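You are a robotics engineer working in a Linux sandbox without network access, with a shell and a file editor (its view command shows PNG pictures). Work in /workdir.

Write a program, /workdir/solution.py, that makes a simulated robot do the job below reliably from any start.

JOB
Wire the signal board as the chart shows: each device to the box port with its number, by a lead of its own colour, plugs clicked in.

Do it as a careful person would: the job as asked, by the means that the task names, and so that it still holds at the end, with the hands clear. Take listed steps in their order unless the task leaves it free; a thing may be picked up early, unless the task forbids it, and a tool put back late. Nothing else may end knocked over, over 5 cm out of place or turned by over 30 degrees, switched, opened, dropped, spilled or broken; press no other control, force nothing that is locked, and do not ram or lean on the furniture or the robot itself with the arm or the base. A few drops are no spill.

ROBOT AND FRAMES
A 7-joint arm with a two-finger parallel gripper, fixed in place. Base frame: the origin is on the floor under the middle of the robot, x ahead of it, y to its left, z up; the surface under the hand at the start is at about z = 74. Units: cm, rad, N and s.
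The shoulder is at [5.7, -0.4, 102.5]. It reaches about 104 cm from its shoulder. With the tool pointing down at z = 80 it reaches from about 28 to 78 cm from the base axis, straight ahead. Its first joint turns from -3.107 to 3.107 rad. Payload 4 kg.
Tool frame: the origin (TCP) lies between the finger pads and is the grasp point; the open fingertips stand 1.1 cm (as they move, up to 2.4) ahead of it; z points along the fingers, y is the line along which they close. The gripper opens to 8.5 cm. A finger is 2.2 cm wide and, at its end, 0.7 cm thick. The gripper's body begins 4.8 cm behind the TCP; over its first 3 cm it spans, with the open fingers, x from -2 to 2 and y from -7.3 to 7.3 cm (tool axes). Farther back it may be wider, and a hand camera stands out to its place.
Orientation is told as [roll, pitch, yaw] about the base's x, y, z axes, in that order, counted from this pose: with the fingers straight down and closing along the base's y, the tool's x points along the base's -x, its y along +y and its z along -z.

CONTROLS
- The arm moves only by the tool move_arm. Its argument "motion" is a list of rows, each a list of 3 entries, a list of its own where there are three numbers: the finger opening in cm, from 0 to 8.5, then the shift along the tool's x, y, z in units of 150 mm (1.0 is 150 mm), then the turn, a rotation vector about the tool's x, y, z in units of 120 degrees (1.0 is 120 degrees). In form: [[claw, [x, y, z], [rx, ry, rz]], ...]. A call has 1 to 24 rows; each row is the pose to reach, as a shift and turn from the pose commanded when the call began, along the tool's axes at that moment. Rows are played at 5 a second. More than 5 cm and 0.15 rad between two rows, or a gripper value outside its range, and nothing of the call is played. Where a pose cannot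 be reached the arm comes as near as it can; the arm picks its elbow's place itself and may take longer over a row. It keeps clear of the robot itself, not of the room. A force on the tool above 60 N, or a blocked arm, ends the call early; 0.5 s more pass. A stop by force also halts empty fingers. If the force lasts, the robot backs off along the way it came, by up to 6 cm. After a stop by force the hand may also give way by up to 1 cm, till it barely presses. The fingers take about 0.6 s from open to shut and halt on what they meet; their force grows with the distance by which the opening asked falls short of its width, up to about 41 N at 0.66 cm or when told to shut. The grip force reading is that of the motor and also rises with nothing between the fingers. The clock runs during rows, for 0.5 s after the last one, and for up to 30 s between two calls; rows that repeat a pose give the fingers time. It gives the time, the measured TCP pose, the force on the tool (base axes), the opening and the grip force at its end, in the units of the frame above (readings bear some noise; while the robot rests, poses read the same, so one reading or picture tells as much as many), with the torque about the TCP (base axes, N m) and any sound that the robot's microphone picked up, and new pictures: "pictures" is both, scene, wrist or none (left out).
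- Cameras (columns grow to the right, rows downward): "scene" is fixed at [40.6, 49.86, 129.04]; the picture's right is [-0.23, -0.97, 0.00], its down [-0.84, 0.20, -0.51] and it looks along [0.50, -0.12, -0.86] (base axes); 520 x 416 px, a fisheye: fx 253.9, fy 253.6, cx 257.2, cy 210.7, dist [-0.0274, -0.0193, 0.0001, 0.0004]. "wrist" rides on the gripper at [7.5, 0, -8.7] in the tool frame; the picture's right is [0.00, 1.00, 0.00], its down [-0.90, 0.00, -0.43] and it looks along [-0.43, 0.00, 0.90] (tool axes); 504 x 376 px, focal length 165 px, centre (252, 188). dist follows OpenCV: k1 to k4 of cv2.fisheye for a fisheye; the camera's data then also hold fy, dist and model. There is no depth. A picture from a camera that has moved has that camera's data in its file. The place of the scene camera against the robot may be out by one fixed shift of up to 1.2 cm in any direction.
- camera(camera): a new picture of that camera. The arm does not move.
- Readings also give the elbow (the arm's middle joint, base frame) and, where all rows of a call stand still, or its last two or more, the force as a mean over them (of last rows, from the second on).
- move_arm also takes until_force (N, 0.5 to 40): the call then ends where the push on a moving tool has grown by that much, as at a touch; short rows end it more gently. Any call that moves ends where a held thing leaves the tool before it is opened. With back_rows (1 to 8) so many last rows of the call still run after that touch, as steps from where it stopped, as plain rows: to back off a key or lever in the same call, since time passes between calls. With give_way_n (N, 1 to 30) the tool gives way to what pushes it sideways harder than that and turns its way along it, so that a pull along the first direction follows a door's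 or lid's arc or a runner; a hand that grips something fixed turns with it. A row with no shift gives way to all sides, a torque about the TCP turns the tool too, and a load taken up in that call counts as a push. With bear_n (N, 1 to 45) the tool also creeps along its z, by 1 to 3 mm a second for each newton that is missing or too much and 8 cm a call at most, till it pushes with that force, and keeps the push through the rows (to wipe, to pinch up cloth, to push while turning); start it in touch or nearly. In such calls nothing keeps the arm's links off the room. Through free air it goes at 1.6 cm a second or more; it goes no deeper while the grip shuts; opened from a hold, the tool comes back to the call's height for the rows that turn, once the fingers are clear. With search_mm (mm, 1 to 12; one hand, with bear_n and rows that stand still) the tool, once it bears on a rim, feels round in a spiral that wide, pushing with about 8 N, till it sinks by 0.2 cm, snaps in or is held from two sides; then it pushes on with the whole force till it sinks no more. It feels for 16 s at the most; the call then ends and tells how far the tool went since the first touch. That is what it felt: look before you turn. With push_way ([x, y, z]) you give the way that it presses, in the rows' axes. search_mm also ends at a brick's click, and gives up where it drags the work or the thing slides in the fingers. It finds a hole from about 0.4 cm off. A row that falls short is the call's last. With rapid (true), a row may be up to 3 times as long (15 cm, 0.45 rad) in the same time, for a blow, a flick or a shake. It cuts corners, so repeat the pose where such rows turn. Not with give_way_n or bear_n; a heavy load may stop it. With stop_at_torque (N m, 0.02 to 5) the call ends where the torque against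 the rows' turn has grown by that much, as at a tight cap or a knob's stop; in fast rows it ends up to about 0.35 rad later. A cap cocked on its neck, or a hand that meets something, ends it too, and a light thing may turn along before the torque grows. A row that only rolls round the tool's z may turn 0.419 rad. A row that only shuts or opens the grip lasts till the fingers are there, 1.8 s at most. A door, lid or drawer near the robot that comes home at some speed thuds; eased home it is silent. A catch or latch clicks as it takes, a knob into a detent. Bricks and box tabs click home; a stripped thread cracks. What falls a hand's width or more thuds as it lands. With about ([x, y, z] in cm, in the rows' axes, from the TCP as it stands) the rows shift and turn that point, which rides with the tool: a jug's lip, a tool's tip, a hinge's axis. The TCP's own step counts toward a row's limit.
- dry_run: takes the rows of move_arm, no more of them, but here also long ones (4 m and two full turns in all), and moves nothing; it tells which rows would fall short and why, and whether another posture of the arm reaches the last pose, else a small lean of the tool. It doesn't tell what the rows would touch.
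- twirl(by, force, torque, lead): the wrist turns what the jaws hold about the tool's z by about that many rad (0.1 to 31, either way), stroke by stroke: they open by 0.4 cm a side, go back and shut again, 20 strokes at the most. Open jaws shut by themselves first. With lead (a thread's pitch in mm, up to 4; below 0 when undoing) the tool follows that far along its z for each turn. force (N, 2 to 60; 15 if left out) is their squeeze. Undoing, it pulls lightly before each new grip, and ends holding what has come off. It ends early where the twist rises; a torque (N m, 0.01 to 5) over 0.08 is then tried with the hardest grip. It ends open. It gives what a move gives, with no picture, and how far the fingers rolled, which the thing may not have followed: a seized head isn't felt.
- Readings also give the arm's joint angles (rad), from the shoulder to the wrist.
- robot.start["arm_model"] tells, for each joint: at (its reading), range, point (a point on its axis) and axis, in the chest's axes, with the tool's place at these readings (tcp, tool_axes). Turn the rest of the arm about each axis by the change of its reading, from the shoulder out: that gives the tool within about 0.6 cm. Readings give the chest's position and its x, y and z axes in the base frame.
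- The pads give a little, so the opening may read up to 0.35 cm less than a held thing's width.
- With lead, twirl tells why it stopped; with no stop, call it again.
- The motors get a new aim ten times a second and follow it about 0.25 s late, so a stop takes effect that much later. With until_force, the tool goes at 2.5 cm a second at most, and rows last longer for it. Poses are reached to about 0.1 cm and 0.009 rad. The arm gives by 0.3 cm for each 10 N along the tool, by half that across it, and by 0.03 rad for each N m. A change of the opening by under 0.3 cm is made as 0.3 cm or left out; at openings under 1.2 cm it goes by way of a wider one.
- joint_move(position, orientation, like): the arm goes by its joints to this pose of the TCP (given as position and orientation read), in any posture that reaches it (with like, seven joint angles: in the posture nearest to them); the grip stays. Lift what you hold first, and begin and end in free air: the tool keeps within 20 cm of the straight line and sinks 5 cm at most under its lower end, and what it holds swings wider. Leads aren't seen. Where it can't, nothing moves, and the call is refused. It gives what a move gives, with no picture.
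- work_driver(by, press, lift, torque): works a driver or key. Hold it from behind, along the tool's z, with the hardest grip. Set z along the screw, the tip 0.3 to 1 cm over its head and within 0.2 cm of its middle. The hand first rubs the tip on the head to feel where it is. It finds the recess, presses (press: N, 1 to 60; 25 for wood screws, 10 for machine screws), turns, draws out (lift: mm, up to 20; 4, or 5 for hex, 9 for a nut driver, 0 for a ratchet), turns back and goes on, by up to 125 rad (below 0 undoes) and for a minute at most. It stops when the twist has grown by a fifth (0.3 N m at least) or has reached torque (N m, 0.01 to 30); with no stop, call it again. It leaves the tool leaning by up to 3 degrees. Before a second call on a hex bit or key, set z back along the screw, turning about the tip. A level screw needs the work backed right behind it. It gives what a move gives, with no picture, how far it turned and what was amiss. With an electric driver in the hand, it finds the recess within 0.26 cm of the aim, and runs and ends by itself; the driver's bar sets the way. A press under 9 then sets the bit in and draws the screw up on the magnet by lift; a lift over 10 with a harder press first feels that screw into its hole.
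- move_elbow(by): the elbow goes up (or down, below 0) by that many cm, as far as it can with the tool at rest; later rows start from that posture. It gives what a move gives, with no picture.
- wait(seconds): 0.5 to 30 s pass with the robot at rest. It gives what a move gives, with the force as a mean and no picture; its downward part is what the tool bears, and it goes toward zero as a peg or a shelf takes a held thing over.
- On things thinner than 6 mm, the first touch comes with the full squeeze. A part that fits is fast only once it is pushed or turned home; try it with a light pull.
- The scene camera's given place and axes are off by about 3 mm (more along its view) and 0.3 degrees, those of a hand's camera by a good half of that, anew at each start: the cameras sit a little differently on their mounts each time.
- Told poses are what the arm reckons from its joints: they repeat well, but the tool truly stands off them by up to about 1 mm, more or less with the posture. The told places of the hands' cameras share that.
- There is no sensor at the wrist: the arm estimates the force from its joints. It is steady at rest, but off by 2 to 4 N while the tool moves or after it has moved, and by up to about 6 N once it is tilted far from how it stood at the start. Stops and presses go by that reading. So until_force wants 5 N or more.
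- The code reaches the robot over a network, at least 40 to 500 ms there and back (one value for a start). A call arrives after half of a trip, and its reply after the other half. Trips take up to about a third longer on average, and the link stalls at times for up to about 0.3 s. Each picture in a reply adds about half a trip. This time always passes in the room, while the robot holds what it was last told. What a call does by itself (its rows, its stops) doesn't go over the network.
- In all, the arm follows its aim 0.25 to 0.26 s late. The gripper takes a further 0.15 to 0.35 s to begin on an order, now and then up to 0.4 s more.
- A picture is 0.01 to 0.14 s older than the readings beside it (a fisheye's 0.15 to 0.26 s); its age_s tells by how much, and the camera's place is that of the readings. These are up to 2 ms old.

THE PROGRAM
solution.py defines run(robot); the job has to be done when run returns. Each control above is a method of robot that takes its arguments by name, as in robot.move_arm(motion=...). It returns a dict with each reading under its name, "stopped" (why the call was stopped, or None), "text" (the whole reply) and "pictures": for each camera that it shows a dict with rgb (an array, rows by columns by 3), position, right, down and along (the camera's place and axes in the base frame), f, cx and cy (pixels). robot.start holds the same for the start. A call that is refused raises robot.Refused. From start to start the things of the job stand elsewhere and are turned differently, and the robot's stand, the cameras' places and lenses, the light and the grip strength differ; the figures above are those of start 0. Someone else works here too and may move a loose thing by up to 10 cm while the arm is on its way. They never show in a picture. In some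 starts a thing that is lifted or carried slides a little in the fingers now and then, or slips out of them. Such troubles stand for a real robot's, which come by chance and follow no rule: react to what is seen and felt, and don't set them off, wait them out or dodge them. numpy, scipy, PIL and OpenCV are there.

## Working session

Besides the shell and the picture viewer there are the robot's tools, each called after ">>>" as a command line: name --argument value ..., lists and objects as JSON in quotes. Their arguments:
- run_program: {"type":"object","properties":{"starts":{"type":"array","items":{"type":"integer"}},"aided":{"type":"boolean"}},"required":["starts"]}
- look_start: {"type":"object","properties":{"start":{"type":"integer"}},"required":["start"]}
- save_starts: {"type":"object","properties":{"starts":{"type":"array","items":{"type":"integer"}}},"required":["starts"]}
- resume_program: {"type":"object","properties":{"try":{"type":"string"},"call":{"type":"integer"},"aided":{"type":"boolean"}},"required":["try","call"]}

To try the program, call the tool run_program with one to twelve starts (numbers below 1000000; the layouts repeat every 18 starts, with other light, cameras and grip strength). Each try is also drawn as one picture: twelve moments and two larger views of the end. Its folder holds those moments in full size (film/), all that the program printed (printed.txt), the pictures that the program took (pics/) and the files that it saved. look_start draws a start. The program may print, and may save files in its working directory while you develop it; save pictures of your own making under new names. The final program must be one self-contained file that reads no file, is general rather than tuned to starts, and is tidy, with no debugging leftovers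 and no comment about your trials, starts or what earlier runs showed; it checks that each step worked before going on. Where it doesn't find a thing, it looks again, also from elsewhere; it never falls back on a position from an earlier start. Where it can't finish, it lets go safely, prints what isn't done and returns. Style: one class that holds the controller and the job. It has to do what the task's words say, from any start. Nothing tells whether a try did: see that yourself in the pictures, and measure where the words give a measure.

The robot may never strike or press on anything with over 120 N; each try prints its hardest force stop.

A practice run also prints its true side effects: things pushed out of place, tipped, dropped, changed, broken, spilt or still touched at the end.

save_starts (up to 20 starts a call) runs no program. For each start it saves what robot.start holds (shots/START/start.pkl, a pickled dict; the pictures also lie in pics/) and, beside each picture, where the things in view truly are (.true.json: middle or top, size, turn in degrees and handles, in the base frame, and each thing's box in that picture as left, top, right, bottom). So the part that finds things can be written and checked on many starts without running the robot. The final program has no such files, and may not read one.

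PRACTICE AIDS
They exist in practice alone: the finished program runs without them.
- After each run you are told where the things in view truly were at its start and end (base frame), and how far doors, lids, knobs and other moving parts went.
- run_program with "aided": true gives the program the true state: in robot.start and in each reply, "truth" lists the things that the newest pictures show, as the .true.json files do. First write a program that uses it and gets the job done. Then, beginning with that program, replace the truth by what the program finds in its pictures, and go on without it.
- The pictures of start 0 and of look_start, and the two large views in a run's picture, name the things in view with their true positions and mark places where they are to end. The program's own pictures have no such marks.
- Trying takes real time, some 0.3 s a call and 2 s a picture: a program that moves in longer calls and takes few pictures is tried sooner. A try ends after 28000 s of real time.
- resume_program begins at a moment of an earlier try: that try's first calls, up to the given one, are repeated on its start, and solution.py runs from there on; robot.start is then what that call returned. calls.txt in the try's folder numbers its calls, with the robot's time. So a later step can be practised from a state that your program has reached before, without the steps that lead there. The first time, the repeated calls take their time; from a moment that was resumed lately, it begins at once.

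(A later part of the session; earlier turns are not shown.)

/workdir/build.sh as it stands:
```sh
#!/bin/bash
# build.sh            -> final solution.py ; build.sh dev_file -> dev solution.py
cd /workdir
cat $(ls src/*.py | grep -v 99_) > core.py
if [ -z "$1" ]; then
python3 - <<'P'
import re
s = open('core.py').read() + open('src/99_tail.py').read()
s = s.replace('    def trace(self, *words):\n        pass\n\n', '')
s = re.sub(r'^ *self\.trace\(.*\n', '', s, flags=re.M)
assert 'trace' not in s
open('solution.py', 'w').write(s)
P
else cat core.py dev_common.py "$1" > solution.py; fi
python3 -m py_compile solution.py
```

```bash
cd /workdir; cat src/50_plugs* src/30_pic*; cat dev_common.py; cat sm.py; cat mkr.py mkj.py ed.py
```

```text
    # ----------------------------------------------------------------- plugs

    def tint(self, shot, colour):
        """How surely each pixel has this colour of lead, or is as "dark" as a pin, from 0 to 1."""
        if colour not in shot.tints:
            red, green, blue = np.moveaxis(shot.rgb / self.white, -1, 0)
            top = np.maximum(np.maximum(red, green), blue)
            light = np.percentile(top[shot.free > 0], 80)
            if colour == "dark":
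                shot.tints[colour] = ramp(top / light, 0.75, 0.25).astype(np.float32)
            else:
                excess = {"yellow": np.minimum(red - blue, 1.3 * (green - blue)) - 1.5 * np.maximum(green - red, 0),
                          "blue": np.minimum(blue - red, 1.7 * (blue - green)),
                          "red": np.minimum(red - blue, 1.3 * (red - green) - 0.6 * np.maximum(green - blue, 0))}[colour]
                shot.tints[colour] = ramp(excess / (top + 0.1 * light), 0.12, 0.5).astype(np.float32)
        return shot.tints[colour]

    def from_above(self, shot, image, middle, reach, scale, height):
        """The image laid on a level square at that height, and the places of its cells."""
        steps = np.arange(-reach * scale, reach * scale + 1) / scale
        x, y = np.meshgrid(steps + middle[0], steps + middle[1], indexing="ij")
        points = np.stack([x, y, 0 * x + height], -1)
        return sample(image, self.project(shot, points)), points

    def plug_score(self, shot, colour, centres, ways):
        """How much each pose looks like a plug in the picture: about 1 for a clear one."""
        sight = unit(centres - self.eye(shot)[0])
        side = unit(np.cross(ways, sight))
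        frame = np.stack([ways, side, np.cross(ways, side)], -2)

        def mean(name, spots):
            pixels = self.project(shot, centres[..., None, :] + np.array(spots) @ frame)
            return (sample(self.tint(shot, name), pixels) * sample(shot.free, pixels)).mean(-1)

        barrel = mean(colour, [(s, k, np.sqrt(0.64 - k * k)) for s in (-0.85, 0, 0.85) for k in (-0.55, 0, 0.55)])
        beside = mean(colour, [(s, k, 0) for s in (-0.8, 0, 0.8) for k in (-1.2, 1.2)] + [(-2.2, -0.9, 0), (-2.2, 0.9, 0)])
        nut = mean(colour, [(1.75, -0.3, 0.7), (1.75, 0.3, 0.7), (2.7, 0, 0.3)])
        boot = mean(colour, [(-1.8, 0, 0.3), (-2.3, 0, 0.2)])
        pin = mean("dark", [(2.6, 0, 0.3), (2.9, 0, 0.2)])
        around = mean("dark", [(2.9, -1.0, 0), (2.9, 1.0, 0)])
        return barrel * (0.45 + 0.15 * boot + 0.4 * pin) - 0.4 * beside - 0.4 * nut - 0.1 * around

    def spot_plugs(self, shot, colours=COLOURS, height=None):
        """The plugs in one picture, taken to lie level at this height."""
        scale, found = 5, []
        height = self.table + PLUG_RADIUS if height is None else height
        eye = self.eye(shot)[0]
        middle = eye + shot.tool[:, 2] * (eye[2] - height) / max(-shot.tool[2, 2], 0.5)
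        ways = level(np.radians(np.arange(0, 360, 10)))
        shifts = np.array([(x, y, 0) for x in np.arange(-0.8, 0.81, 0.2) for y in np.arange(-0.8, 0.81, 0.2)])
        for colour in colours:
            view, points = self.from_above(shot, self.tint(shot, colour) * shot.free, middle, 36, scale, height)
            depth = cv2.distanceTransform((view > 0.45).astype(np.uint8), cv2.DIST_L2, 5) / scale
            depth[(depth > 1.9) | (length(points - eye) > 2.0 * (eye[2] - height)) | self.hidden(points, eye)] = 0
            for _ in range(24):
                cell = np.unravel_index(np.argmax(depth), depth.shape)
                if depth[cell] < 0.55:
                    break
                depth[length(points - points[cell]) < 1.5] = 0
                centres, tried = np.broadcast_arrays(points[cell] + shifts[:, None], ways)
                score = self.plug_score(shot, colour, centres, tried)
                best = np.unravel_index(np.argmax(score), score.shape)
                if score[best] > 0.55:
                    found.append(Record(colour=colour, centre=centres[best], way=tried[best], score=score[best]))
        return self.distinct(found)

    def hidden(self, points, eye):
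        """Which points the devices or the chart cover, seen from the eye."""
        covered = np.zeros(points.shape[:-1], bool)
        start, ends = self.to_board(eye), self.to_board(points)
        for height in (0.0, -1.0, -2.0, -3.0):
            crossing = start + (ends - start) * ((height - start[2]) / (ends[..., 2:] - start[2]))
            covered |= ((np.abs(crossing[..., 1]) < PITCH * SLOTS / 2) & (crossing[..., 0] < DEVICE_SPAN[1])
                        & (crossing[..., 0] > DEVICE_SPAN[0] - (1.0 if height < 0 else 0)) & (ends[..., 2] < height))
        if self.chart is not None:
            start, ends = ((p - self.chart.origin) @ self.chart.axes for p in (eye, points))
            crossing = start + (ends - start) * (start[0] / (start[0] - ends[..., :1] - 1e-6))
            covered |= (ends[..., 0] > 0) & (np.abs(crossing[..., 1]) < CHART_SIZE[0] / 2)
        return covered | (np.abs(self.to_board(points)[..., 1]) > 62)

    @staticmethod
    def distinct(plugs):
        kept = []
        for plug in sorted(plugs, key=lambda p: -p.score):
            if all(length(plug.centre - other.centre) > 1.45 for other in kept):
                kept.append(plug)
        return kept

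    def outline_distance(self, shot, pixels, centre, way, part):
        """Signed distance, in pixels, from the outline of one part of a plug."""
        frame = axes_from(way, np.cross(way, centre - self.eye(shot)[0]))
        circle = level(np.arange(16) * np.pi / 8) @ frame.T
        rims = self.project(shot, np.concatenate([centre + place * way + radius * circle for place, radius in part]))
        corners = rims[cv2.convexHull(rims.astype(np.float32), returnPoints=False)[:, 0]]
        normals = unit(np.roll(corners, -1, 0) - corners) @ [[0, -1], [1, 0]]
        return (pixels @ normals.T - (corners * normals).sum(1)).max(1)

    def fit_plug(self, shots, plug, stiffness):
        """Fits a plug's outline to the pictures.

        Its pose changes along, across and above itself, then in yaw and pitch; the
        stiffness tells how firmly each of these five is held to the given pose.
        """
        side = unit(np.cross(UP, plug.way))
        frame = np.array([plug.way, side, np.cross(plug.way, side)])

        def pose(change):
            return plug.centre + change[:3] @ frame, unit(frame[0] + change[3:] @ frame[1:] / TIP)

        def misfit(change, views):
            centre, way = pose(change)
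            errors = [change * stiffness]
            for shot, pixels, tint, dark, weight in views:
                barrel, boot, nut, pin = (ramp(self.outline_distance(shot, pixels, centre, way, part), 1.2, -1.2)
                                          for part in (BARREL, BOOT, NUT, PIN))
                facing = np.dot(way, self.eye(shot)[0] - centre) > 0
                body = np.maximum(barrel, boot) * (1 - nut * facing)
                errors += [weight[0] * (body - tint), weight[1] * (1 - nut) * (pin - dark)]
            return np.concatenate(errors)

        change = np.zeros(5)
        for margin in (0.7, 0.35):
            centre, way = pose(change)
            views = []
            for shot in shots:
                size = shot.f / np.dot(centre - self.eye(shot)[0], self.eye(shot)[1][:, 2])
                steps = np.arange(-int(5 * size), 5 * size, max(1, int(size / 7)))
                pixels = np.round(self.project(shot, centre)) + np.stack(np.meshgrid(steps, steps), -1).reshape(-1, 2)
                gap = [self.outline_distance(shot, pixels, centre, way, part) / size for part in (BARREL, NUT, PIN)]
                weight = np.array([gap[0] < margin, (gap[2] < margin) & (gap[1] > 0.1) & (gap[0] > 0.1)])
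                weight = weight * sample(shot.free, pixels) * (steps[1] - steps[0]) * 7 / size
                used = weight.any(0)
                if used.any():
                    views.append((shot, pixels[used], *(sample(self.tint(shot, name), pixels[used])
                                                        for name in (plug.colour, "dark")), weight[:, used]))
            change = least_squares(misfit, change, args=(views,), loss="soft_l1", f_scale=0.5, max_nfev=12, xtol=1e-3).x
        centre, way = pose(change)
        score = min(self.plug_score(shot, plug.colour, centre, way) for shot in shots)
        return Record(colour=plug.colour, centre=centre, way=way, score=score)

    def measure(self, shots, colour, around, reach):
        """The plugs of this colour near a point, in any attitude, from two pictures."""
        def best_of(centres, ways):
            centres, ways = np.broadcast_arrays(centres[:, None], ways)
            score = sum(self.plug_score(shot, colour, centres, ways) for shot in shots) / len(shots)
            score[centres[..., 2] + TIP * ways[..., 2] < self.table] = 0
            best = np.unravel_index(np.argmax(score), score.shape)
            return Record(colour=colour, centre=centres[best], way=ways[best], score=score[best])

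        def directions(headings, pitches):
            headings, pitches = grid(headings, pitches)
            return np.cos(pitches)[:, None] * level(headings) + np.sin(pitches)[:, None] * UP

        eye, height = self.eye(shots[0])[0], self.table + PLUG_RADIUS
        view, points = self.from_above(shots[0], self.tint(shots[0], colour) * shots[0].free, around, int(reach) + 4, 5, height)
        depth = cv2.distanceTransform((view > 0.45).astype(np.uint8), cv2.DIST_L2, 5) / 5
        solid = cv2.erode(self.tint(shots[1], colour), np.ones((5, 5)))
        shifts = np.column_stack(grid(*[[-0.6, -0.3, 0, 0.3, 0.6]] * 2, [-0.3, 0, 0.3]))
        found = []
        for _ in range(40):
            cell = np.unravel_index(np.argmax(depth), depth.shape)
            if depth[cell] < 0.55:
                break
            depth[length(points - points[cell]) < 1.0] = 0
            centres = points[cell] + np.outer(np.arange(0, 9, 0.35), (eye - points[cell]) / (eye[2] - height))
            centres = centres[(sample(solid, self.project(shots[1], centres)) > 0.5) & (self.fixture_gap(centres) > -0.3)
                              & (length((centres - around)[:, :2]) < reach + 1)]
            if len(centres):
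                plug = best_of(centres, directions(np.radians(np.arange(0, 360, 15)), np.radians(np.arange(-75, 31, 15))))
                if plug.score > 0.35:
                    near = np.array([-0.15, 0, 0.15])
                    found.append(best_of(plug.centre + shifts, directions(heading_of(plug.way) + near, np.arcsin(plug.way[2]) + near)))
        plugs = [self.fit_plug(shots, plug, 1.0) for plug in self.distinct(found)[:5] if plug.score > 0.55]
        for k, plug in enumerate(plugs):
            if plug.centre[2] < height + 0.15 and abs(plug.way[2]) < 0.1:
                flat = Record(colour=colour, centre=np.append(plug.centre[:2], height), way=level(heading_of(plug.way)))
                plugs[k] = self.fit_plug(shots, flat, np.array([1, 1, 1000, 1, 1000]))
        return self.distinct([plug for plug in plugs if plug.score > 0.7 and self.fixture_gap(plug.centre) > -0.3])

    def in_clear_view(self, shot, points):
        eye = self.eye(shot)[0]
        pixels = self.project(shot, points)
        inside = (np.abs(pixels - shot.centre) < shot.centre - 12).all(-1) & (sample(shot.free, pixels - [0, -10]) > 0.9)
        return inside & (length(points - eye) < 1.7 * (eye[2] - self.table)) & ~self.hidden(points, eye)

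    def take_stock(self, shot):
        """Brings the list of loose plugs and the map of what lies on the table up to date."""
        found = [plug for plug in self.spot_plugs(shot) if plug.score > 0.65 and self.fixture_gap(plug.centre) > 0.5]
        unseen = [plug for plug in self.loose if not self.in_clear_view(shot, plug.centre)]
        self.loose = self.distinct(found + unseen)
        coloured = cv2.dilate(np.max([self.tint(shot, colour) for colour in COLOURS], 0), np.ones((3, 3)))
        seen = self.in_clear_view(shot, self.ground)
        self.clutter[seen] = sample(coloured, self.project(shot, self.ground[seen])) > 0.5
        return found

    def room_at(self, points):
        """Distance on the table to the nearest lead seen there."""
        room = cv2.distanceTransform((~self.clutter).astype(np.uint8), cv2.DIST_L2, 5) * 0.4
        return sample(room, (points - self.ground[0, 0]) @ self.board.axes[:, 1::-1] / 0.4)

    # -------------------------------------------------------------- pictures

    def read_camera_mount(self, picture):
        axes = np.column_stack([picture["right"], picture["down"], picture["along"]])
        self.mount = Record(position=self.axes.T @ (picture["position"] - self.position),
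                            axes=Rotation.from_matrix(self.axes.T @ axes).as_matrix())

    def shoot(self):
        """A wrist picture with the tool's pose and a mask of what the hand does not hide."""
        reply = self.robot.camera(camera="wrist")
        if "position" in reply:
            self.note(reply)
        picture = reply["pictures"]["wrist"]
        rgb = np.asarray(picture["rgb"], np.float32)
        rows, columns = np.indices(rgb.shape[:2])
        free = rows < picture["cy"] + 4 + 0.6 * np.maximum(np.abs(columns - picture["cx"]) - 50, 0)
        return Record(rgb=rgb, free=free.astype(np.float32), f=picture["f"], tcp=self.position, tool=self.axes, tints={},
                      centre=np.array([picture["cx"], picture["cy"]]) - 0.5)

    def eye(self, shot, mount=None):
        mount = mount or self.mount
        return shot.tcp + shot.tool @ mount.position, shot.tool @ mount.axes

    def project(self, shot, points, mount=None):
        position, axes = self.eye(shot, mount)
        local = (points - position) @ axes
        return shot.centre + shot.f * local[..., :2] / np.maximum(local[..., 2:], 1e-3)

    def rays(self, shot, pixels):
        flat = (pixels - shot.centre) / shot.f
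        return unit(np.concatenate([flat, np.ones_like(flat[..., :1])], -1) @ self.eye(shot)[1].T)

    def look(self, target, distance, heading, lean=0.0, strict=1.0):
        """Takes a picture of a point from about this distance and attitude; None if it can't."""
        shots = self.look_from([target], distance, heading, lean, strict)
        return shots and shots[0]

    def look_from(self, targets, distance, heading, lean, strict):
        """Takes a picture of each point, all in one attitude; None if it can't."""
        wishes = np.column_stack(grid([0, -0.5, 0.5, -1.0, 1.0, -1.6, 1.6], [0, 0.25, 0.5, 0.75, -0.25],
                                      [0, -0.25, 0.25, -0.5, 0.5], [0, 4, 9]))
        axes = attitude(np.array([heading, lean, 0]) + wishes[:, :3])
        offsets = -(distance + wishes[:, 3:]) * axes[:, :, 2] - axes @ self.mount.position
        cost = strict * np.abs(wishes) @ [1.2, 3.0, 3.0, 0.25]
        order = np.argsort(cost)
        for batch in (order[:60], order):
            total = cost[batch] + np.max([self.pose_cost(target + offsets[batch], axes[batch], READY, margin=2.0)
                                          for target in targets], 0)
            if total.min() < cost[batch].max() + 1:
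                break
        for k in batch[np.argsort(total)[:min(3, np.isfinite(total).sum())]]:
            shots = []
            for target in targets:
                if self.travel(target + offsets[k], axes[k], rest=2):
                    shots.append(self.shoot())
            if len(shots) == len(targets):
                return shots
        return None



import pickle, time, sys, traceback
np.set_printoptions(precision=2, suppress=True, linewidth=220)
LOG = open("log.txt", "w")
class Counter:
    def __init__(self, robot, n=0):
        self.__dict__.update(r=robot, n=n, start=robot.start, Refused=robot.Refused, last=None)
    def __getattr__(self, name):
        f = getattr(self.r, name)
        def call(**k):
            self.n += 1
            self.last = f(**k)
            return self.last
        return call
class DevBase(SignalBoardJob):
    def __init__(self, robot, state=None):
        self.t0 = time.time(); self.shots = []
        if state:
            d = pickle.load(open(state, "rb")); n = d.pop("n")
            self.__dict__.update(d); self.robot = Counter(robot, n)
            if "position" in robot.start: self.note(robot.start)
        else:
            super().__init__(Counter(robot))
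    def checkpoint(self, name):
        d = {k: v for k, v in self.__dict__.items() if k not in ("robot", "shots", "t0", "reply")}
        d["n"] = self.robot.n
        d["reply"] = {k: v for k, v in self.reply.items() if k != "pictures"}
        pickle.dump(d, open("ck_%s.pkl" % name, "wb")); self.log("CHECKPOINT", name, "call", self.robot.n)
    def log(self, *a):
        print("[%5.0f %4.0f]" % (self.reply["time"], time.time() - self.t0), *a, file=LOG, flush=True)
    def note(self, reply):
        super().note(reply)
        h = reply.get("heard")
        if h and h != "snap": self.log("HEARD", h, "call", getattr(self.robot, "n", 0))
    def shoot(self):
        s = super().shoot()
        self.shots.append(Record(rgb=s.rgb.astype(np.uint8), f=s.f, tcp=s.tcp, tool=s.tool, centre=s.centre, time=self.reply["time"], joints=self.joints, truth=self.robot.last.get("truth")))
        s.id = len(self.shots) - 1
        return s
    def play(self, poses, opening=None, **o):
        ok = super().play(poses, opening, **o)
        if not ok and not ("until_force" in o and self.reply["stopped"]):
            self.log("play failed:", self.position, self.joints, [l[:160] for l in self.reply["text"].split("\n") if l.startswith(("stopped", "out of"))])
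        return ok
    def swing(self, p, a, j):
        t = self.reply["time"]; q = self.joints
        ok = super().swing(p, a, j); self.log("swing", ok, "%.1fs" % (self.reply["time"] - t)); return ok
    def raise_elbow(self):
        t = self.reply["time"]; q = self.joints; p = self.position
        super().raise_elbow(); self.log("elbow", q, "->", self.joints, self.position - p, "%.1fs" % (self.reply["time"] - t))
    def dump(self, **extra):
        pickle.dump(dict(shots=self.shots, board=self.board, mount=self.mount, chart=self.chart, table=self.table, white=self.white, edge=self.edge, **extra), open("dump.pkl", "wb"))
    bits = []
    def trace(self, *a):
        if a[0] in ("peck", "push"): return self.bits.append(a[1])
        if a[0] == "measured":
            for p in a[1]: self.log("measured", self.to_board(p.centre) + [0, 0, 4], np.degrees([heading_of(p.way), np.arcsin(p.way[2])]), round(float(p.score), 2), "#%d" % (len(self.shots) - 1))
            return
        if any(isinstance(x, str) and x == "@" for x in a):
            bits = " ".join(map(str, self.bits)) if a[0] == "PUSH" else list(self.bits); self.bits.clear()
            a = [bits if isinstance(x, str) and x == "@" else x for x in a]
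        self.log(*[np.round(x, 2) if isinstance(x, (float, np.floating)) else x for x in a], "#%d" % (len(self.shots) - 1))
    def scene(self):
        return self.robot.camera(camera="scene")
    def things(self, colour, near=None, reach=34, fresh=True):
        r = self.scene() if fresh else self.robot.last
        out = []
        for t in r.get("truth") or []:
            if colour in t["name"] and ("plug" in t["name"] or "lead" in t["name"]):
                c = np.array(t["centre"])
                if near is None or length(c - near) < reach:
                    b = self.to_board(c) + [0, 0, 4]
                    if "plug" in t["name"]: out.append("P(%.1f %.1f %.1f t%d)" % (*b, t.get("tilt", 0)))
                    else: out.append("L(%.0f %.0f %.0f)" % tuple(b))
        return " ".join(out)
    def lead_state(self, A, reply=None):
        r = reply or self.robot.last
        T = r.get("truth") or []
        for t in T:
            if "lead" in t["name"]:
                c = np.array(t["corners"])
                for cc in (c, c[::-1]):
                    if length(cc[0] - A) < 3.6:
                        ps = [p for p in T if "plug" in p["name"] and length(np.array(p["centre"]) - cc[-1]) < 3.2]
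                        ps.sort(key=lambda p: abs(length(np.array(p["centre"]) - cc[-1]) - 2.67))
                        B = np.array(ps[0]["centre"]) if ps else None
                        return cc, B
        return None, None
    def lead_text(self, A, sock):
        cc, B = self.lead_state(A)
        if cc is None: return "unseen"
        s = self.socket_local(sock) - [0, 0, 4]
        f = lambda p: "(%.0f %.0f %.0f)" % tuple(self.to_board(p) - s)
        if B is None: return "tail%s" % f(cc[-1]) + " via " + f(cc[1]) + f(cc[2])
        w = unit(B - cc[-1])
        return "B(%5.1f %5.1f %4.1f h%4d p%3d)" % (*(self.to_board(B - 0.425 * w) - s), np.degrees(heading_of(w)), np.degrees(np.arcsin(w[2]))) + " via " + f(cc[1]) + f(cc[2])
import sys,glob,re
# compact summary of logs: sm.py run-number [starts]
for d in sorted(glob.glob('/workdir/runs/%s_start*'%sys.argv[1]),key=lambda d:int(d.split('start')[1])):
    st=d.split('start')[1]
    if len(sys.argv)>2 and st not in sys.argv[2:]: continue
    out=[]
    for l in open(d+'/log.txt'):
        m=re.match(r'\[ *(\d+) +\d+\] (.*)',l)
        if not m:
            if l.strip(): out.append('\n   '+l.strip()[:150])
            continue
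        t,b=m.groups(); k=b.split()[0]; sh=b.split('#')[-1] if '#' in b else ''
        if k=='CHECKPOINT': out.append('\n %s@%s/%ss'%(b.split()[1],b.split()[3],t))
        elif k=='chosen': out.append('pick'+('' if 'True' in b else '(crude)'))
        elif k=='PECKS':
            s=re.match(r"PECKS \('(.)\w+', (\d)\) (\S+) \[(.*?)\]",b); out.append('%s%s:%d'%(s[1],s[2],len(s[4].split(',')))+('' if abs(float(s[3]))<0.25 else '(s%s)'%s[3]))
        elif k=='PUSH': out[-1]+='/%d%s'%(b.count('/'),'' if 'True' in b else ' NOCLICK')
        elif k=='FREE':
            n=[float(x) for x in re.findall(r'-?\d+\.?\d*',b.split('|')[0].split('#')[0])]
            if 'None' in b: out.append('B:none#%s'%sh+' '+b.split('|')[-1].split('via')[0].strip()*('|' in b))
            else: out.append('B(%.1f %.0f h%d p%d)%s'%(n[2],n[3],n[5],n[6],'' if 'True' in b else 'crude'))
        elif k=='TROUBLE': out.append('!%s#%s'%(b[8:].split(' #')[0].replace('the ','')[-42:],sh))
        elif k=='HANGS':
            n=[float(x) for x in re.findall(r'-?\d+\.?\d*',b)]; out.append('h?#%s'%sh if n[0]<0.45 else 'h%+.0f'%n[1])
        elif k=='pecks': out.append('x')
        elif k=='set': out.append('set')
        elif k=='MET': out.append('MET')
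        elif k=='drawn': out.append('drawn')
        elif k in('cable','swing','measured','insertion','closing','hanging','grip','pecks','survey'): pass
        elif k=='elbow': out.append('e')
        elif 'held t' in b: out.append('SLIP')
        else: out.append(b[:110])
    print('== start',st,' '.join(out))
# mkr.py run wire [limit]: dev build that resumes from a checkpoint
import sys,subprocess,pickle,glob
d=glob.glob('/workdir/runs/'+sys.argv[1])[0]; ck='%s/ck_w%s.pkl'%(d,sys.argv[2])
s=open('d_a.py').read()
s=s.replace('j = Dev(robot)','Dev.survey = lambda s: None; j = Dev(robot, "%s")'%ck)
if len(sys.argv)>3: s=s.replace('LIMIT = 3600','LIMIT = %s'%sys.argv[3])
open('d_r.py','w').write(s); subprocess.run(['./build.sh','d_r.py'])
import core
print('call',pickle.load(open(ck,'rb'))['n'])
# mkj.py run time [dev file]: dev build that resumes at the PECKS line of that time
import sys,re,subprocess
d='runs/'+sys.argv[1]; T=int(sys.argv[2]); w=grip=None
for l in open(d+'/log.txt'):
    m=re.match(r'\[ *(\d+) +\d+\] (.*)',l)
    if not m: continue
    t,b=int(m[1]),m[2]
    if b.startswith('CHECKPOINT'): w=b.split()[1]
    if b.startswith('grip'): grip=[[float(x) for x in g.split()] for g in re.findall(r'\[(.*?)\]',b)[:2]]
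    if b.startswith('insertion'): bearing=float(b.split(')')[1].split()[0])
    if b.startswith('PECKS') and t==T: sock=b[6:b.index(')')+1]; break
calls=[(abs(float(l.split()[1])-T),int(l.split()[0])) for l in open(d+'/calls.txt') if l[0].isdigit()]
s=open(sys.argv[3] if len(sys.argv)>3 else 'd_j.py').read()
s='CK, SOCK, CENTRE, WAY, BEARING = "%s/ck_%s", %s, %s, %s, %s\n'%(sys.argv[1],w,sock,[grip[0][0],0,grip[0][2]],[grip[1][0],0,grip[1][2]],bearing)+s[s.index('class Dev'):]
open('d_r.py','w').write(s); subprocess.run(['./build.sh','d_r.py']); print(s.split('\n')[0],'call',min(calls))
def sub(path, a, b, count=1):
    path='/workdir/src/'+path+('' if path.endswith('.py') else '.py')
    s=open(path).read(); assert a in s, (path,a); open(path,'w').write(s.replace(a,b,count))
def between(path, start, end, new):
    path='/workdir/src/'+path+('' if path.endswith('.py') else '.py')
    s=open(path).read(); a=s.index(start); b=s.index(end,a) if end else len(s); open(path,'w').write(s[:a]+new+s[b:])
```

```bash
cd /workdir; for r in 050 060; do python3 sm.py $r | grep -E " x |NOCLICK" | cut -c1-330; done; echo; grep -h "PUSH True" runs/0[56]0_*/log.txt | awk '{n=gsub(/\//,"/"); c[n]++} END {for (k in c) print k, c[k]}' | sort -n
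```

```text
 w2@221/466s pick(crude) e set h+1 d0:1/3 B(-8.4 5 h169 p-36) x p2:2/2 
 w0@27/51s pick h+2 d1:1/2 B(-11.8 13 h124 p-25) p0:2/3 SNAG 6.5 True [-4.   1.7 -0.1] #14 SNAG 11.0 True [-2.6  2.1 -1.1] #14 PRESS ('port', 0) #14/5 NOCLICK PRESS ('device', 1) #14/5 NOCLICK 
 w0@26/57s pick h-0 d1:1/3 B(-9.9 7 h149 p-24) x p0:1/10 NOCLICK !plug has turned in fingers#14 set e B:none#18 unseen bend -1.0 #18 HEARD pop call 134 h+7 d1:1/3 B:none#21 unseen bend -1.0 #21 HEARD pop call 161 h+4 d1:1/3 B(-7.4 4 h127 p-24) p0:1/2 
 w6@463/990s pick(crude) pick pick(crude) pick set h+0 d8:1/3 B(-10.8 -9 h-165 p-25) p6:2/3 SNAG 0.0 False [-1.6  4.1  0.4] #80 PRESS ('port', 6) #80/5 NOCLICK PRESS ('device', 8) #80/5 NOCLICK 
 w7@586/1233s pick(crude) set set h+0 d5:1/3 B(-8.8 -13 h167 p-34) p7:2/3 SNAG 0.0 False [-1.6  6.5 -0.3] #92 PRESS ('port', 7) #92 HEARD pop call 679/5 NOCLICK EMPTY ('device', 8) #93 looked #98 PRESS ('device', 5) #98/5 NOCLICK B(8.1 -24 h-78 p0)crude set B(-7.3 -17 h-130 p-13)crude set B(-7.0 -12 h-149 p-14)crude set B(-8.0 -
 w8@787/1630s pick(crude) set set h-0 x x x x !plug did not click in#116 set h-4 d7:1/8 e B(-7.3 -10 h-154 p-37) e p8:2/4 looked #136 END 18
 w3@231/491s pick e h+3 d2:1/8 B:none#56 tail(-20 5 -4) HEARD pop call 314 h+4 x d2:1/7 B(-8.4 6 h137 p-15) p3:9/4 
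 w6@462/1049s pick(crude) drawn h+0 d8:9/10 NOCLICK d8:1/6 B(-6.7 -7 h-165 p-29) p6:3/4 
 w6@411/886s pick h-0 d8:1/3 B(-13.9 -25 h172 p-8) p6:2/3 SNAG 6.5 True [0.9 2.9 1.4] #58 SNAG 0.0 False [4.2 4.4 2.8] #58 PRESS ('port', 6) #58 HEARD pop call 475/5 NOCLICK EMPTY ('device', 8) #59 looked #64 B:none#66 unseen bend -1.0 #66 HEARD pop call 510 h-5 d8:1/2 B(-9.6 -13 h175 p-12) p6:1(s1.31)/10 NOCLICK p6:3(s1.0)/6 NO
 w0@26/53s pick h-1 d1:1/4 B(-8.4 12 h112 p-24) p0:1/4 SNAG 6.5 True [-5.3  0.4  3.1] #14 SNAG 11.0 True [-5.4 -1.   3.3] #14 PRESS ('port', 0) #14/5 NOCLICK PRESS ('device', 1) #14/5 NOCLICK 
 w4@324/679s pick e h+0 e d4:1/2 e e B(-11.0 8 h-157 p-25) e e e !there is no way to socket#44 e set e e B(-10.6 1 h-120 p-16) e e e !there is no way to socket#46 e set e e B(-9.5 -5 h-103 p0) e e e !there is no way to socket#48 e set e e B(-10.9 6 h-145 p-25) e e e !there is no way to socket#50 e set B:none#50 B(-10.3   0.8  1.
 w1@132/260s pick pick e h-1 d5:1/3 B(-9.2 -14 h-168 p-25) x p7:1/3 SNAG 6.5 False [-3.8 -6.2 -0.7] #33 PRESS ('port', 7) #33/5 NOCLICK PRESS ('device', 5) #33/5 NOCLICK 
 w4@442/878s pick(crude) set HEARD thud call 492 SLIP !t tool; commanded pose is now measured one#78 SLIP !t tool; commanded pose is now measured one#83 e h+0 x d4:3/3 B(-8.5 8 h-169 p-33) p4:2/3 
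 w6@682/1323s pick(crude) set set set h+0 d0:1/3 B(-8.8 10 h164 p-42) x p2:1/3 
 w8@878/1685s pick h-0 d1:1/3 B(-6.5 7 h153 p-37) p0:1/3 EMPTY ('device', 3) #136 looked #139 e B:none#157 tail(9 -1 17) HEARD pop call 1002 HEARD pop, thud, thud call 1003 SLIP !t tool; commanded pose is now measured one#157 EMPTY ('device', 1) #160 EMPTY ('device', 6) #161 looked #163 e e B:none#181 unseen bend -1.0 #181 MET !
 w7@723/1491s pick(crude) set set set h+0 e x d5:1/5 B(-6.7 -11 h165 p-43) p7:1/3 
 w2@149/366s pick(crude) set h+0 d0:1/3 B(-8.5 12 h146 p-34) x p2:2/2 
 w3@245/590s pick(crude) set e h-1 d2:1/3 B(-6.5 8 h128 p-38)crude set B:none#43 unseen bend -1.0 #43 HEARD pop call 316 h-2 d2:1/2 B:none#46 unseen bend -1.0 #46 HEARD pop call 342 h-2 x d2:1/2 B:none#49 unseen bend -1.0 #49 HEARD pop call 392 h-2 d2:1/2 B:none#52 unseen bend -1.0 #52 HEARD pop call 418 h-2 d2:1/2 B:none#55 uns
 w7@704/1539s pick(crude) set h+1 d5:1/3 B(-9.1 -10 h157 p-33) p7:2/10 NOCLICK p7:1/10 NOCLICK p7:1/10 NOCLICK p7:1/10 NOCLICK p7:1/10 NOCLICK !plug did not click in#127 set B(-10.5 -4 h170 p-23) p7:2/10 NOCLICK p7:1/10 NOCLICK p7:1/10 NOCLICK p7:1/10 NOCLICK p7:1/10 NOCLICK !plug did not click in#129 set B(-9.9 -11 h-140 p-25) 
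 w8@994/2135s pick(crude) set set e h+0 d7:1/4 B(-7.2 -20 h178 p0)crude set B(-9.5 -12 h123 p0) p8:2(s0.35)/10 NOCLICK x p8:9/6 looked #151 END 18
 w7@538/1338s pick set h+1 d5:1/6 B(-6.3 -11 h-169 p-20)crude e set B(-9.9 -1 h137 p-17) p7:1/10 NOCLICK x x p7:1/10 NOCLICK p7:2/10 NOCLICK !plug did not click in#93 set B(-9.9 -5 h-100 p-18) p7:1/10 NOCLICK p7:1/10 NOCLICK p7:1/10 NOCLICK p7:1/10 NOCLICK p7:1/10 NOCLICK !plug did not click in#95 set B:none#97 unseen bend 1.0 #
 w1@81/192s pick(crude) set h+0 d3:1/3 B(-9.8 6 h132 p-20) p1:1/10 NOCLICK p1:1/10 NOCLICK x p1:1/10 NOCLICK p1:2/10 NOCLICK !plug did not click in#23 set B(-7.0 13 h-149 p-21)crude e e set B(-6.6 11 h-117 p-31) p1:1/3 SNAG [0. 0. 9.] [ 0.15 -0.12 -5.65] #27 SNAG [0. 0. 5.] [-0.02  0.03 -1.59] #27 PRESS ('port', 1) #27/5 NOCLICK
 w2@427/989s pick h+0 d0:1/3 PRESS ('port', 1) #31/5 NOCLICK SNAG [0. 0. 9.] [ 0.04 -0.01 -6.31] #31 SNAG [0. 0. 5.] [-0.13  0.07 -2.22] #31 SNAG [ 5.33 -3.71 -0.02] [-3.4   2.26 -0.06] #31 SNAG [0. 0. 0.] [ 0.02 -0.08  0.12] #31 SNAG [-3.28  2.29  6.01] [ 1.12 -0.87 -2.05] #31 HEARD pop call 484 HEARD thud call 486 EMPTY ('devi
 w5@754/1780s e pick(crude) set h+6 x d6:1/3 B(-6.9 -20 h148 p0)crude e set B:none#77 unseen bend -1.0 #77 HEARD pop call 852 h+3 d6:4/3 B(-8.8 -20 h148 p0) p5:1/3 
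 w7@457/979s pick(crude) pick(crude) set e h-3 d5:1/3 B(-7.6 -10 h-177 p-30)crude set B(-12.8 -1 h98 p-27) p7:3(s0.26) SLIP/4 NOCLICK !plug slipped out of fingers#73 e B(6.9 -10 h-51 p23)crude !fingers did not close on plug alone#83 B(4.2 -14 h-89 p-2) MET !fingers met something beside plug#89 B:none#89 unseen bend 1.0 #89 HEARD
 w8@544/1133s pick(crude) e set set h+0 x d7:1/2 B(-8.3 -5 h-166 p-35) e e p8:2/3 looked #86 END 18
 w3@192/428s pick(crude) set h+0 x d2:1/6 B(-7.9 7 h135 p-32) p3:1/2 
 w1@97/204s pick h+1 d3:1/3 B(-10.8 -3 h165 p-26) p1:2/10 NOCLICK p1:1(s-0.44)/2 
 w3@315/772s pick(crude) pick(crude) drawn set set h-0 d6:1/4 B(-5.8 -7 h-127 p-43)crude e e set B(-8.6 -11 h-120 p-26) p5:8/10 NOCLICK p5:1/3 
 w8@908/2225s drawn h-2 d1:1/10 NOCLICK d1:3(s-0.32)/10 NOCLICK d1:1(s-0.37)/10 NOCLICK !plug has turned in fingers#135 across #135 set h+4 d1:3/10 NOCLICK d1:1/10 NOCLICK d1:7(s-0.42)/10 NOCLICK !plug has turned in fingers#141 across #141 set h?#147 d1:3/10 NOCLICK d1:13/10 NOCLICK d1:4(s-0.4)/10 NOCLICK d1:1(s-0.42)/10 NOCLICK

2 106
3 258
4 41
5 4
6 15
7 1
8 7
```

```bash
cd /workdir; python3 sm.py 060 39 44 45 61 69 | cut -c1-900; cat t_land.py
```

```text
== start 39 
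 w0@26/62s pick h+0 d1:1/3 B(-8.3 9 h134 p-29) p0:1/4 
 w1@79/195s pick(crude) set e h+0 d3:1/2 B(-8.3 -4 h171 p-34) p1:1/3 
 w2@149/366s pick(crude) set h+0 d0:1/3 B(-8.5 12 h146 p-34) x p2:2/2 
 w3@245/590s pick(crude) set e h-1 d2:1/3 B(-6.5 8 h128 p-38)crude set B:none#43 unseen bend -1.0 #43 HEARD pop call 316 h-2 d2:1/2 B:none#46 unseen bend -1.0 #46 HEARD pop call 342 h-2 x d2:1/2 B:none#49 unseen bend -1.0 #49 HEARD pop call 392 h-2 d2:1/2 B:none#52 unseen bend -1.0 #52 HEARD pop call 418 h-2 d2:1/2 B:none#55 unseen bend -1.0 #55 HEARD pop call 444 h-2 d2:1/2 B:none#58 unseen bend -1.0 #58 HEARD pop call 470 h-2 d2:1/2 B:none#61 unseen bend -1.0 #61 HEARD pop call 496 h-2 d2:1/3 B:none#64 unseen bend -1.0 #64 HEARD pop call 523 h-4 d2:1/3 B:none#67 unseen bend -1.0 #67 HEARD pop call 550 h-2 d2:1/3 STOPPED
== start 44 
 w0@26/59s pick h-1 d1:1/2 B(-9.7 9 h134 p-26) p0:2/3 
 w1@81/192s pick(crude) set h+0 d3:1/3 B(-9.8 6 h132 p-20) p1:1/10 NOCLICK p1:1/10 NOCLICK x p1:1/10 NOCLICK p1:2/10 NOCLICK !plug did not click in#23 set B(-7.0 13 h-149 p-21)crude e e set B(-6.6 11 h-117 p-31) p1:1/3 SNAG [0. 0. 9.] [ 0.15 -0.12 -5.65] #27 SNAG [0. 0. 5.] [-0.02  0.03 -1.59] #27 PRESS ('port', 1) #27/5 NOCLICK SNAG [0. 0. 9.] [ 0.06 -0.03 -5.24] #27 SNAG [0. 0. 5.] [ 0.    0.01 -1.07] #27 PRESS ('port', 1) #27/5 NOCLICK SNAG [0. 0. 9.] [ 0.07 -0.07 -5.34] #27 SNAG [0. 0. 5.] [-0.02  0.03 -1.2 ] #27 PRESS ('port', 1) #27/5 NOCLICK SNAG [0. 0. 9.] [ 0.1   0.04 -4.86] #27 SNAG [0. 0. 5.] [ 0.02 -0.07 -0.92] #27 PRESS ('port', 1) #27/5 NOCLICK SNAG [0. 0. 9.] [ 0.16 -0.01 -5.02] #27 SNAG [0. 0. 5.] [-0.07  0.02 -1.05] #27 PRESS ('port', 1) #27/5 NOCLICK SNAG [0. 0. 9.] [ 0.12 -0.05 -4.89] #27 SNAG [0. 0. 5.] [-0.04 -0.01 -1.03] #27 PRESS ('port', 1) #27/5 NOCLICK SNAG [0. 
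 w2@427/989s pick h+0 d0:1/3 PRESS ('port', 1) #31/5 NOCLICK SNAG [0. 0. 9.] [ 0.04 -0.01 -6.31] #31 SNAG [0. 0. 5.] [-0.13  0.07 -2.22] #31 SNAG [ 5.33 -3.71 -0.02] [-3.4   2.26 -0.06] #31 SNAG [0. 0. 0.] [ 0.02 -0.08  0.12] #31 SNAG [-3.28  2.29  6.01] [ 1.12 -0.87 -2.05] #31 HEARD pop call 484 HEARD thud call 486 EMPTY ('device', 3) #34 looked #34 PRESS ('port', 1) #34/5 NOCLICK B(-2.5 10 h173 p-25) p2:2/6 B:none#40 unseen bend -1.0 #40 HEARD pop call 548 h+7 d3:1/10 NOCLICK d3:1/3 e e B(-11.0 7 h172 p-22) p1:1/4 
 w3@624/1461s pick(crude) e set h+0 d2:1/3 B(-8.0 8 h130 p-31) p3:2/3 
 w4@698/1644s pick h+0 d4:1/2 B(-9.5 12 h178 p-30) p4:2/3 
 w5@754/1780s e pick(crude) set h+6 x d6:1/3 B(-6.9 -20 h148 p0)crude e set B:none#77 unseen bend -1.0 #77 HEARD pop call 852 h+3 d6:4/3 B(-8.8 -20 h148 p0) p5:1/3 
 w6@902/2132s pick h+1 d8:2/2 B(-10.4 -24 h164 p-12) p6:2/3 
 w7@961/2269s pick MET !fingers met something beside plug#89 set h+2 d5:5/2 B(-9.4 -13 h161 p-32) p7:2/3 
 w8@1054/2489s pick(crude) drawn set h+3 d7:5/3 B(-6.8 -8 h-152 p-37) p8:1/3 looked #116 END 18
== start 45 
 w0@26/52s pick h+1 d1:1/2 B(-9.7 12 h121 p-17) p0:1/3 
 w1@77/164s pick h-1 d3:1/2 B(-9.0 -3 h167 p-27) p1:1/3 
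 w2@130/278s pick(crude) set e h+1 d0:1/2 B(-8.1 13 h149 p-33) p2:1/2 
 w3@199/432s pick(crude) set e h+1 d2:1/3 B(-8.2 -4 h-173 p-37) p3:2/3 
 w4@273/593s pick(crude) set h+1 d4:3/2 B(-9.6 8 h-155 p-22) p4:1/3 
 w5@347/744s pick e h+2 d6:1/2 B(-9.7 -16 h166 p-32) p5:2/3 
 w6@403/865s pick h+0 d8:1/2 B(-8.8 -25 h166 p-25) p6:2/3 
 w7@457/979s pick(crude) pick(crude) set e h-3 d5:1/3 B(-7.6 -10 h-177 p-30)crude set B(-12.8 -1 h98 p-27) p7:3(s0.26) SLIP/4 NOCLICK !plug slipped out of fingers#73 e B(6.9 -10 h-51 p23)crude !fingers did not close on plug alone#83 B(4.2 -14 h-89 p-2) MET !fingers met something beside plug#89 B:none#89 unseen bend 1.0 #89 HEARD pop call 609 h?#90 d5:1/2 B(-7.9 -2 h45 p0)crude set B(-7.8 -1 h49 p0)crude set B(-7.7 4 h49 p0)crude !fingers did not close on plug alone#96 B(-7.8 4 h46 p0)crude set B:none#98 unseen bend 1.0 #98 HEARD pop call 684 h?#99 d5:1/6 STOPPED
== start 61 
 w0@26/62s pick(crude) set h-1 d7:1/2 B(-11.1 -13 h-121 p-7) p8:2/3 
 w1@99/241s pick pick(crude) drawn e across #27 e set h+3 d5:1/2 B(-6.2 7 h-164 p-47)crude set B(-14.3 -11 h-45 p13) e e !there is no way to socket#35 set B(-12.4 -13 h-59 p11) p7:2/3 
 w2@241/590s pick(crude) set h+0 d8:1/3 B(-8.9 -12 h-149 p-33) p6:2/3 
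 w3@315/772s pick(crude) pick(crude) drawn set set h-0 d6:1/4 B(-5.8 -7 h-127 p-43)crude e e set B(-8.6 -11 h-120 p-26) p5:8/10 NOCLICK p5:1/3 
 w4@481/1168s pick(crude) set e h-1 e d4:1/3 B(-7.7 -8 h145 p-26) p4:2/3 
 w5@558/1358s pick(crude) set h+4 d2:3/3 B(-8.4 14 h168 p-34) p3:2/3 
 w6@636/1551s pick(crude) set h+2 d0:1/3 B(-6.3 18 h-156 p-24)crude SLIP !t tool; commanded pose is now measured one#98 B(-13.2 13 h100 p0) SLIP !plug slipped out of fingers#100 SLIP B(-12.7 12 h108 p0) p2:9/3 
 w7@757/1836s pick(crude) e !fingers did not close on plug alone#107 !fingers did not close on plug alone#111 !fingers did not close on plug alone#115 !fingers did not close on plug alone#117 MET !fingers met something beside plug#119 !fingers did not close on plug alone#121 set h-0 d3:1/3 B(-8.7 12 h-170 p-31) p1:2/3 
 w8@908/2225s drawn h-2 d1:1/10 NOCLICK d1:3(s-0.32)/10 NOCLICK d1:1(s-0.37)/10 NOCLICK !plug has turned in fingers#135 across #135 set h+4 d1:3/10 NOCLICK d1:1/10 NOCLICK d1:7(s-0.42)/10 NOCLICK !plug has turned in fingers#141 across #141 set h?#147 d1:3/10 NOCLICK d1:13/10 NOCLICK d1:4(s-0.4)/10 NOCLICK d1:1(s-0.42)/10 NOCLICK !plug did not click in#147 across #147 set h?#153 d1:3/10 NOCLICK d1:3/10 NOCLICK d1:1/10 NOCLICK d1:1/10 NOCLICK !plug did not click in#153 across #153 set h-4 d1:3/10 NOCLICK d1:1/10 NOCLICK x x !plug did not click in#159 across #159 set h+4 d1:3/10 NOCLICK d1:1/10 NOCLICK d1:1/10 NOCLICK d1:6(s-0.33)/10 NOCLICK !plug did not click in#165 across #165 set STOPPED
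== start 69 
 w0@27/60s pick(crude) across #11 set h+0 d1:1/3 B(-10.6 14 h117 p-20)crude set B(-9.3 16 h108 p-7) p0:1/4 
 w1@114/271s pick(crude) set e h+2 d3:1/3 B(-7.2 -8 h-172 p-40) p1:1/3 
 w2@186/444s pick h+0 d0:1/3 B(-8.4 5 h-163 p-6)crude HEARD pop call 239 set EMPTY ('device', 0) #43 looked #43 e h-6 d0:1/4 e B:none#73 unseen bend 0.0 #73 HEARD pop call 340 h+4 d0:1/3 B:none#94 unseen bend 0.0 #94 HEARD pop call 403 h+3 d0:1/3 B:none#115 unseen bend 0.0 #115 HEARD pop call 466 h+2 d0:6/4 B:none#130 unseen bend 0.0 #130 HEARD pop call 529 h+3 d0:1/3 B:none#151 unseen bend 0.0 #151 e HEARD pop call 593 h+3 d0:1/3 B:none#172 unseen bend 0.0 #172 e HEARD pop call 657 h+3 d0:1/3 B:none#193 unseen bend 0.0 #193 e HEARD pop call 721 h+3 d0:1/3 B:none#214 unseen bend 0.0 #214 HEARD pop call 784 e h+3 d0:1/4 B:none#235 unseen bend 0.0 #235 HEARD pop call 849 e h+3 d0:1/3 STOPPED
import re,glob,sys,numpy as np,collections
rows=[]
for f in sorted(sum([glob.glob('runs/%s_*/log.txt'%r) for r in sys.argv[1:]],[])):
    h=None; seen=set()
    for l in open(f):
        if 'CHECKPOINT' in l: w=l.split()[-3]
        a=re.search(r"insertion \('device', (\d)\) (\S+)",l)
        if a: slot=int(a[1]); bearing=float(a[2])
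        a=re.search(r"HANGS (\S+) \[(.*?)\] \[(.*?)\]",l)
        if a: h=[float(x) for x in a[3].split()]; hb=bearing
        if 'FREE END' in l and h:
            off=(h[1]-4.2*(4-slot))*-np.sign(hb)
            res='none' if 'None' in l else 'ok' if 'True' in l else 'crude'
            if w not in seen: rows.append((f[5:-8],w,hb,round(off),res)); seen.add(w)
            h=None
def tab(key):
    t=collections.defaultdict(collections.Counter)
    for r in rows: t[key(r)][r[4]]+=1
    for k in sorted(t): print(' ',k,dict(t[k]))
tab(lambda r:'off %s'%('<0' if r[3]<0 else '0-4' if r[3]<5 else '5-10' if r[3]<=10 else '>10'))
tab(lambda r:r[1])
tab(lambda r:'bearing %d'%(abs(r[2])//20*20))
```

```bash
cd /workdir; grep -h -A3 "\] cable" runs/0[456]*/log.txt | grep "\] grip" | awk '{for(i=1;i<=NF;i++) if($i=="grip") print $(i+1)}' | sort -n | tr '\n' ' '; grep -n "inwards\|moves=" src/40_board.py; sed -n 95,170p src/40_board.py
```

```text
0.15 0.26 0.27 0.29 0.31 0.32 0.32 0.32 0.32 0.32 0.34 0.34 0.35 0.35 0.35 0.35 0.36 0.37 0.37 0.37 0.37 0.4 0.41 0.63 0.67 0.67 0.67 1.55 1.57 168:                       end=None, bend=0, inwards=0.0, others=[], places=[], styles=STEEP, moves=0, steps=0)

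        def misfit(change, views):
            self.mount = Record(position=mount.position + mount.axes @ change[:3], axes=mount.axes @ turn(change[3:6]))
            self.board = Record(origin=board.origin + change[6:9], axes=turn(change[9] * UP) @ board.axes)
            errors = [(self.project(shot, self.from_board(points)) - pixels).ravel() for shot, points, pixels in views]
            errors.append(np.full(9, 0.0 if height is None else (self.board.origin[2] - height) / 0.06))
            return np.concatenate([np.concatenate(errors) / 0.8, change[:3] / [0.15, 0.15, 0.35], change[3:6] / 0.002])

        for search in (1.1, 0.4):
            sighted = [(shot, self.sight_marks(shot, search)) for shot in shots]
            views = [(shot, *map(np.array, zip(*pairs))) for shot, pairs in sighted if pairs]
            if sum(len(points) for _, points, _ in views) < 50:
                return False
            change = least_squares(misfit, change, loss="soft_l1", args=(views,)).x
            errors = misfit(change, views)
        self.table = self.board.origin[2] - BOARD_HEIGHT
        return np.median(np.abs(errors)) < 0.7

    def find_chart(self, shot):
        """Places the chart, as an obstacle, by its row of coloured tiles."""
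        image = self.saturation(shot.rgb) * shot.free
        slope, width = np.arange(0.5, 13, 0.5), np.arange(-60, 60, 0.5)
        tiles = np.outer((slope > CHART_TILES[0]) & (slope < CHART_TILES[1]),
                         np.abs(np.arange(-22, 22.1, 0.5)) < CHART_TILES[2]).astype(np.float32)
        distances, best = np.arange(14, 56, 0.7), 0.5
        for heading in np.radians(np.arange(-40, 41, 2.5)):
            axes = self.board.axes @ turn(heading * UP) @ turn([0, CHART_LEAN, 0])
            feet = self.from_board([0, 0, -BOARD_HEIGHT]) + np.outer(distances, np.cross(axes[:, 1], UP))
            points = feet[:, None, None] + slope[:, None, None] * axes[:, 2] + width[:, None] * axes[:, 1]
            strips = sample(image, self.project(shot, points)).reshape(-1, len(width))
            score = correlate(strips, tiles, 0.1)[::len(slope)]
            row, column = np.unravel_index(np.argmax(score), score.shape)
            if score[row, column] > best:
                best = score[row, column]
                self.chart = Record(origin=feet[row] + (width[column] + 22) * axes[:, 1], axes=axes,
                                    low=(-0.8, -CHART_SIZE[0] / 2 - 1, -12), high=(16, CHART_SIZE[0] / 2 + 1, CHART_SIZE[1] + 1))
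        return best > 0.5

    def find_edge(self, shot):
        """Notes where the table's front edge runs."""
        u, v = np.meshgrid(np.arange(PLATE_SPAN[0] - 1, -45, -0.25), np.arange(-40, 40, 0.5), indexing="ij")
        pixels = self.project(shot, self.from_board(np.stack([u, v, 0 * u - BOARD_HEIGHT], -1)))
        colour = np.median(sample(shot.rgb, pixels), axis=1)
        near = np.median(colour[:20], axis=0)
        beyond = np.abs(colour - near).mean(1) > 0.3 * near.mean()
        self.edge = u[np.argmax(beyond) if beyond.any() else -1, 0]

    def read_wiring(self, shots):
        """One wire for each device: its socket, the port with the same number and its colour."""
        likeness, votes, tints = np.zeros((SLOTS, SLOTS)), np.zeros((SLOTS, SLOTS)), np.zeros((SLOTS, len(COLOURS)))
        for shot in shots:
            def label(row, slot, half):
                point = np.array([row, self.slot_v(slot), 0])
                if self.patch(shot, shot.free, point, LABEL_SIZE / 2, 4).min() > 0.9:
                    return self.patch(shot, shot.rgb.mean(-1), point, half, 10)
                return None

            ports = [label(PORT_LABEL_U, slot, 1.0) for slot in range(SLOTS)]
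            for slot in range(SLOTS):
                device = label(DEVICE_LABEL_U, slot, 1.2)
                if device is None:
                    continue
                top = self.from_board([[-0.9, self.slot_v(slot) + side, 0] for side in (-0.9, 0.9)])
                tints[slot] += [sample(self.tint(shot, colour), self.project(shot, top)).sum() for colour in COLOURS]
                for number, port in enumerate(ports):
                    if port is not None:
                        likeness[slot, number] += correlate(device, port, 2.0).max()
                        votes[slot, number] += 1
        likeness /= np.maximum(votes, 1)
        numbers = linear_sum_assignment(-likeness)[1]
        if likeness[np.arange(SLOTS), numbers].min() < 0.75 or tints.max(1).min() < 1:
            return None
        return [Record(device=("device", slot), port=("port", int(number)), colour=COLOURS[np.argmax(tints[slot])],
                       end=None, bend=0, inwards=0.0, others=[], places=[], styles=STEEP, moves=0, steps=0)
                for slot, number in enumerate(numbers)]
```

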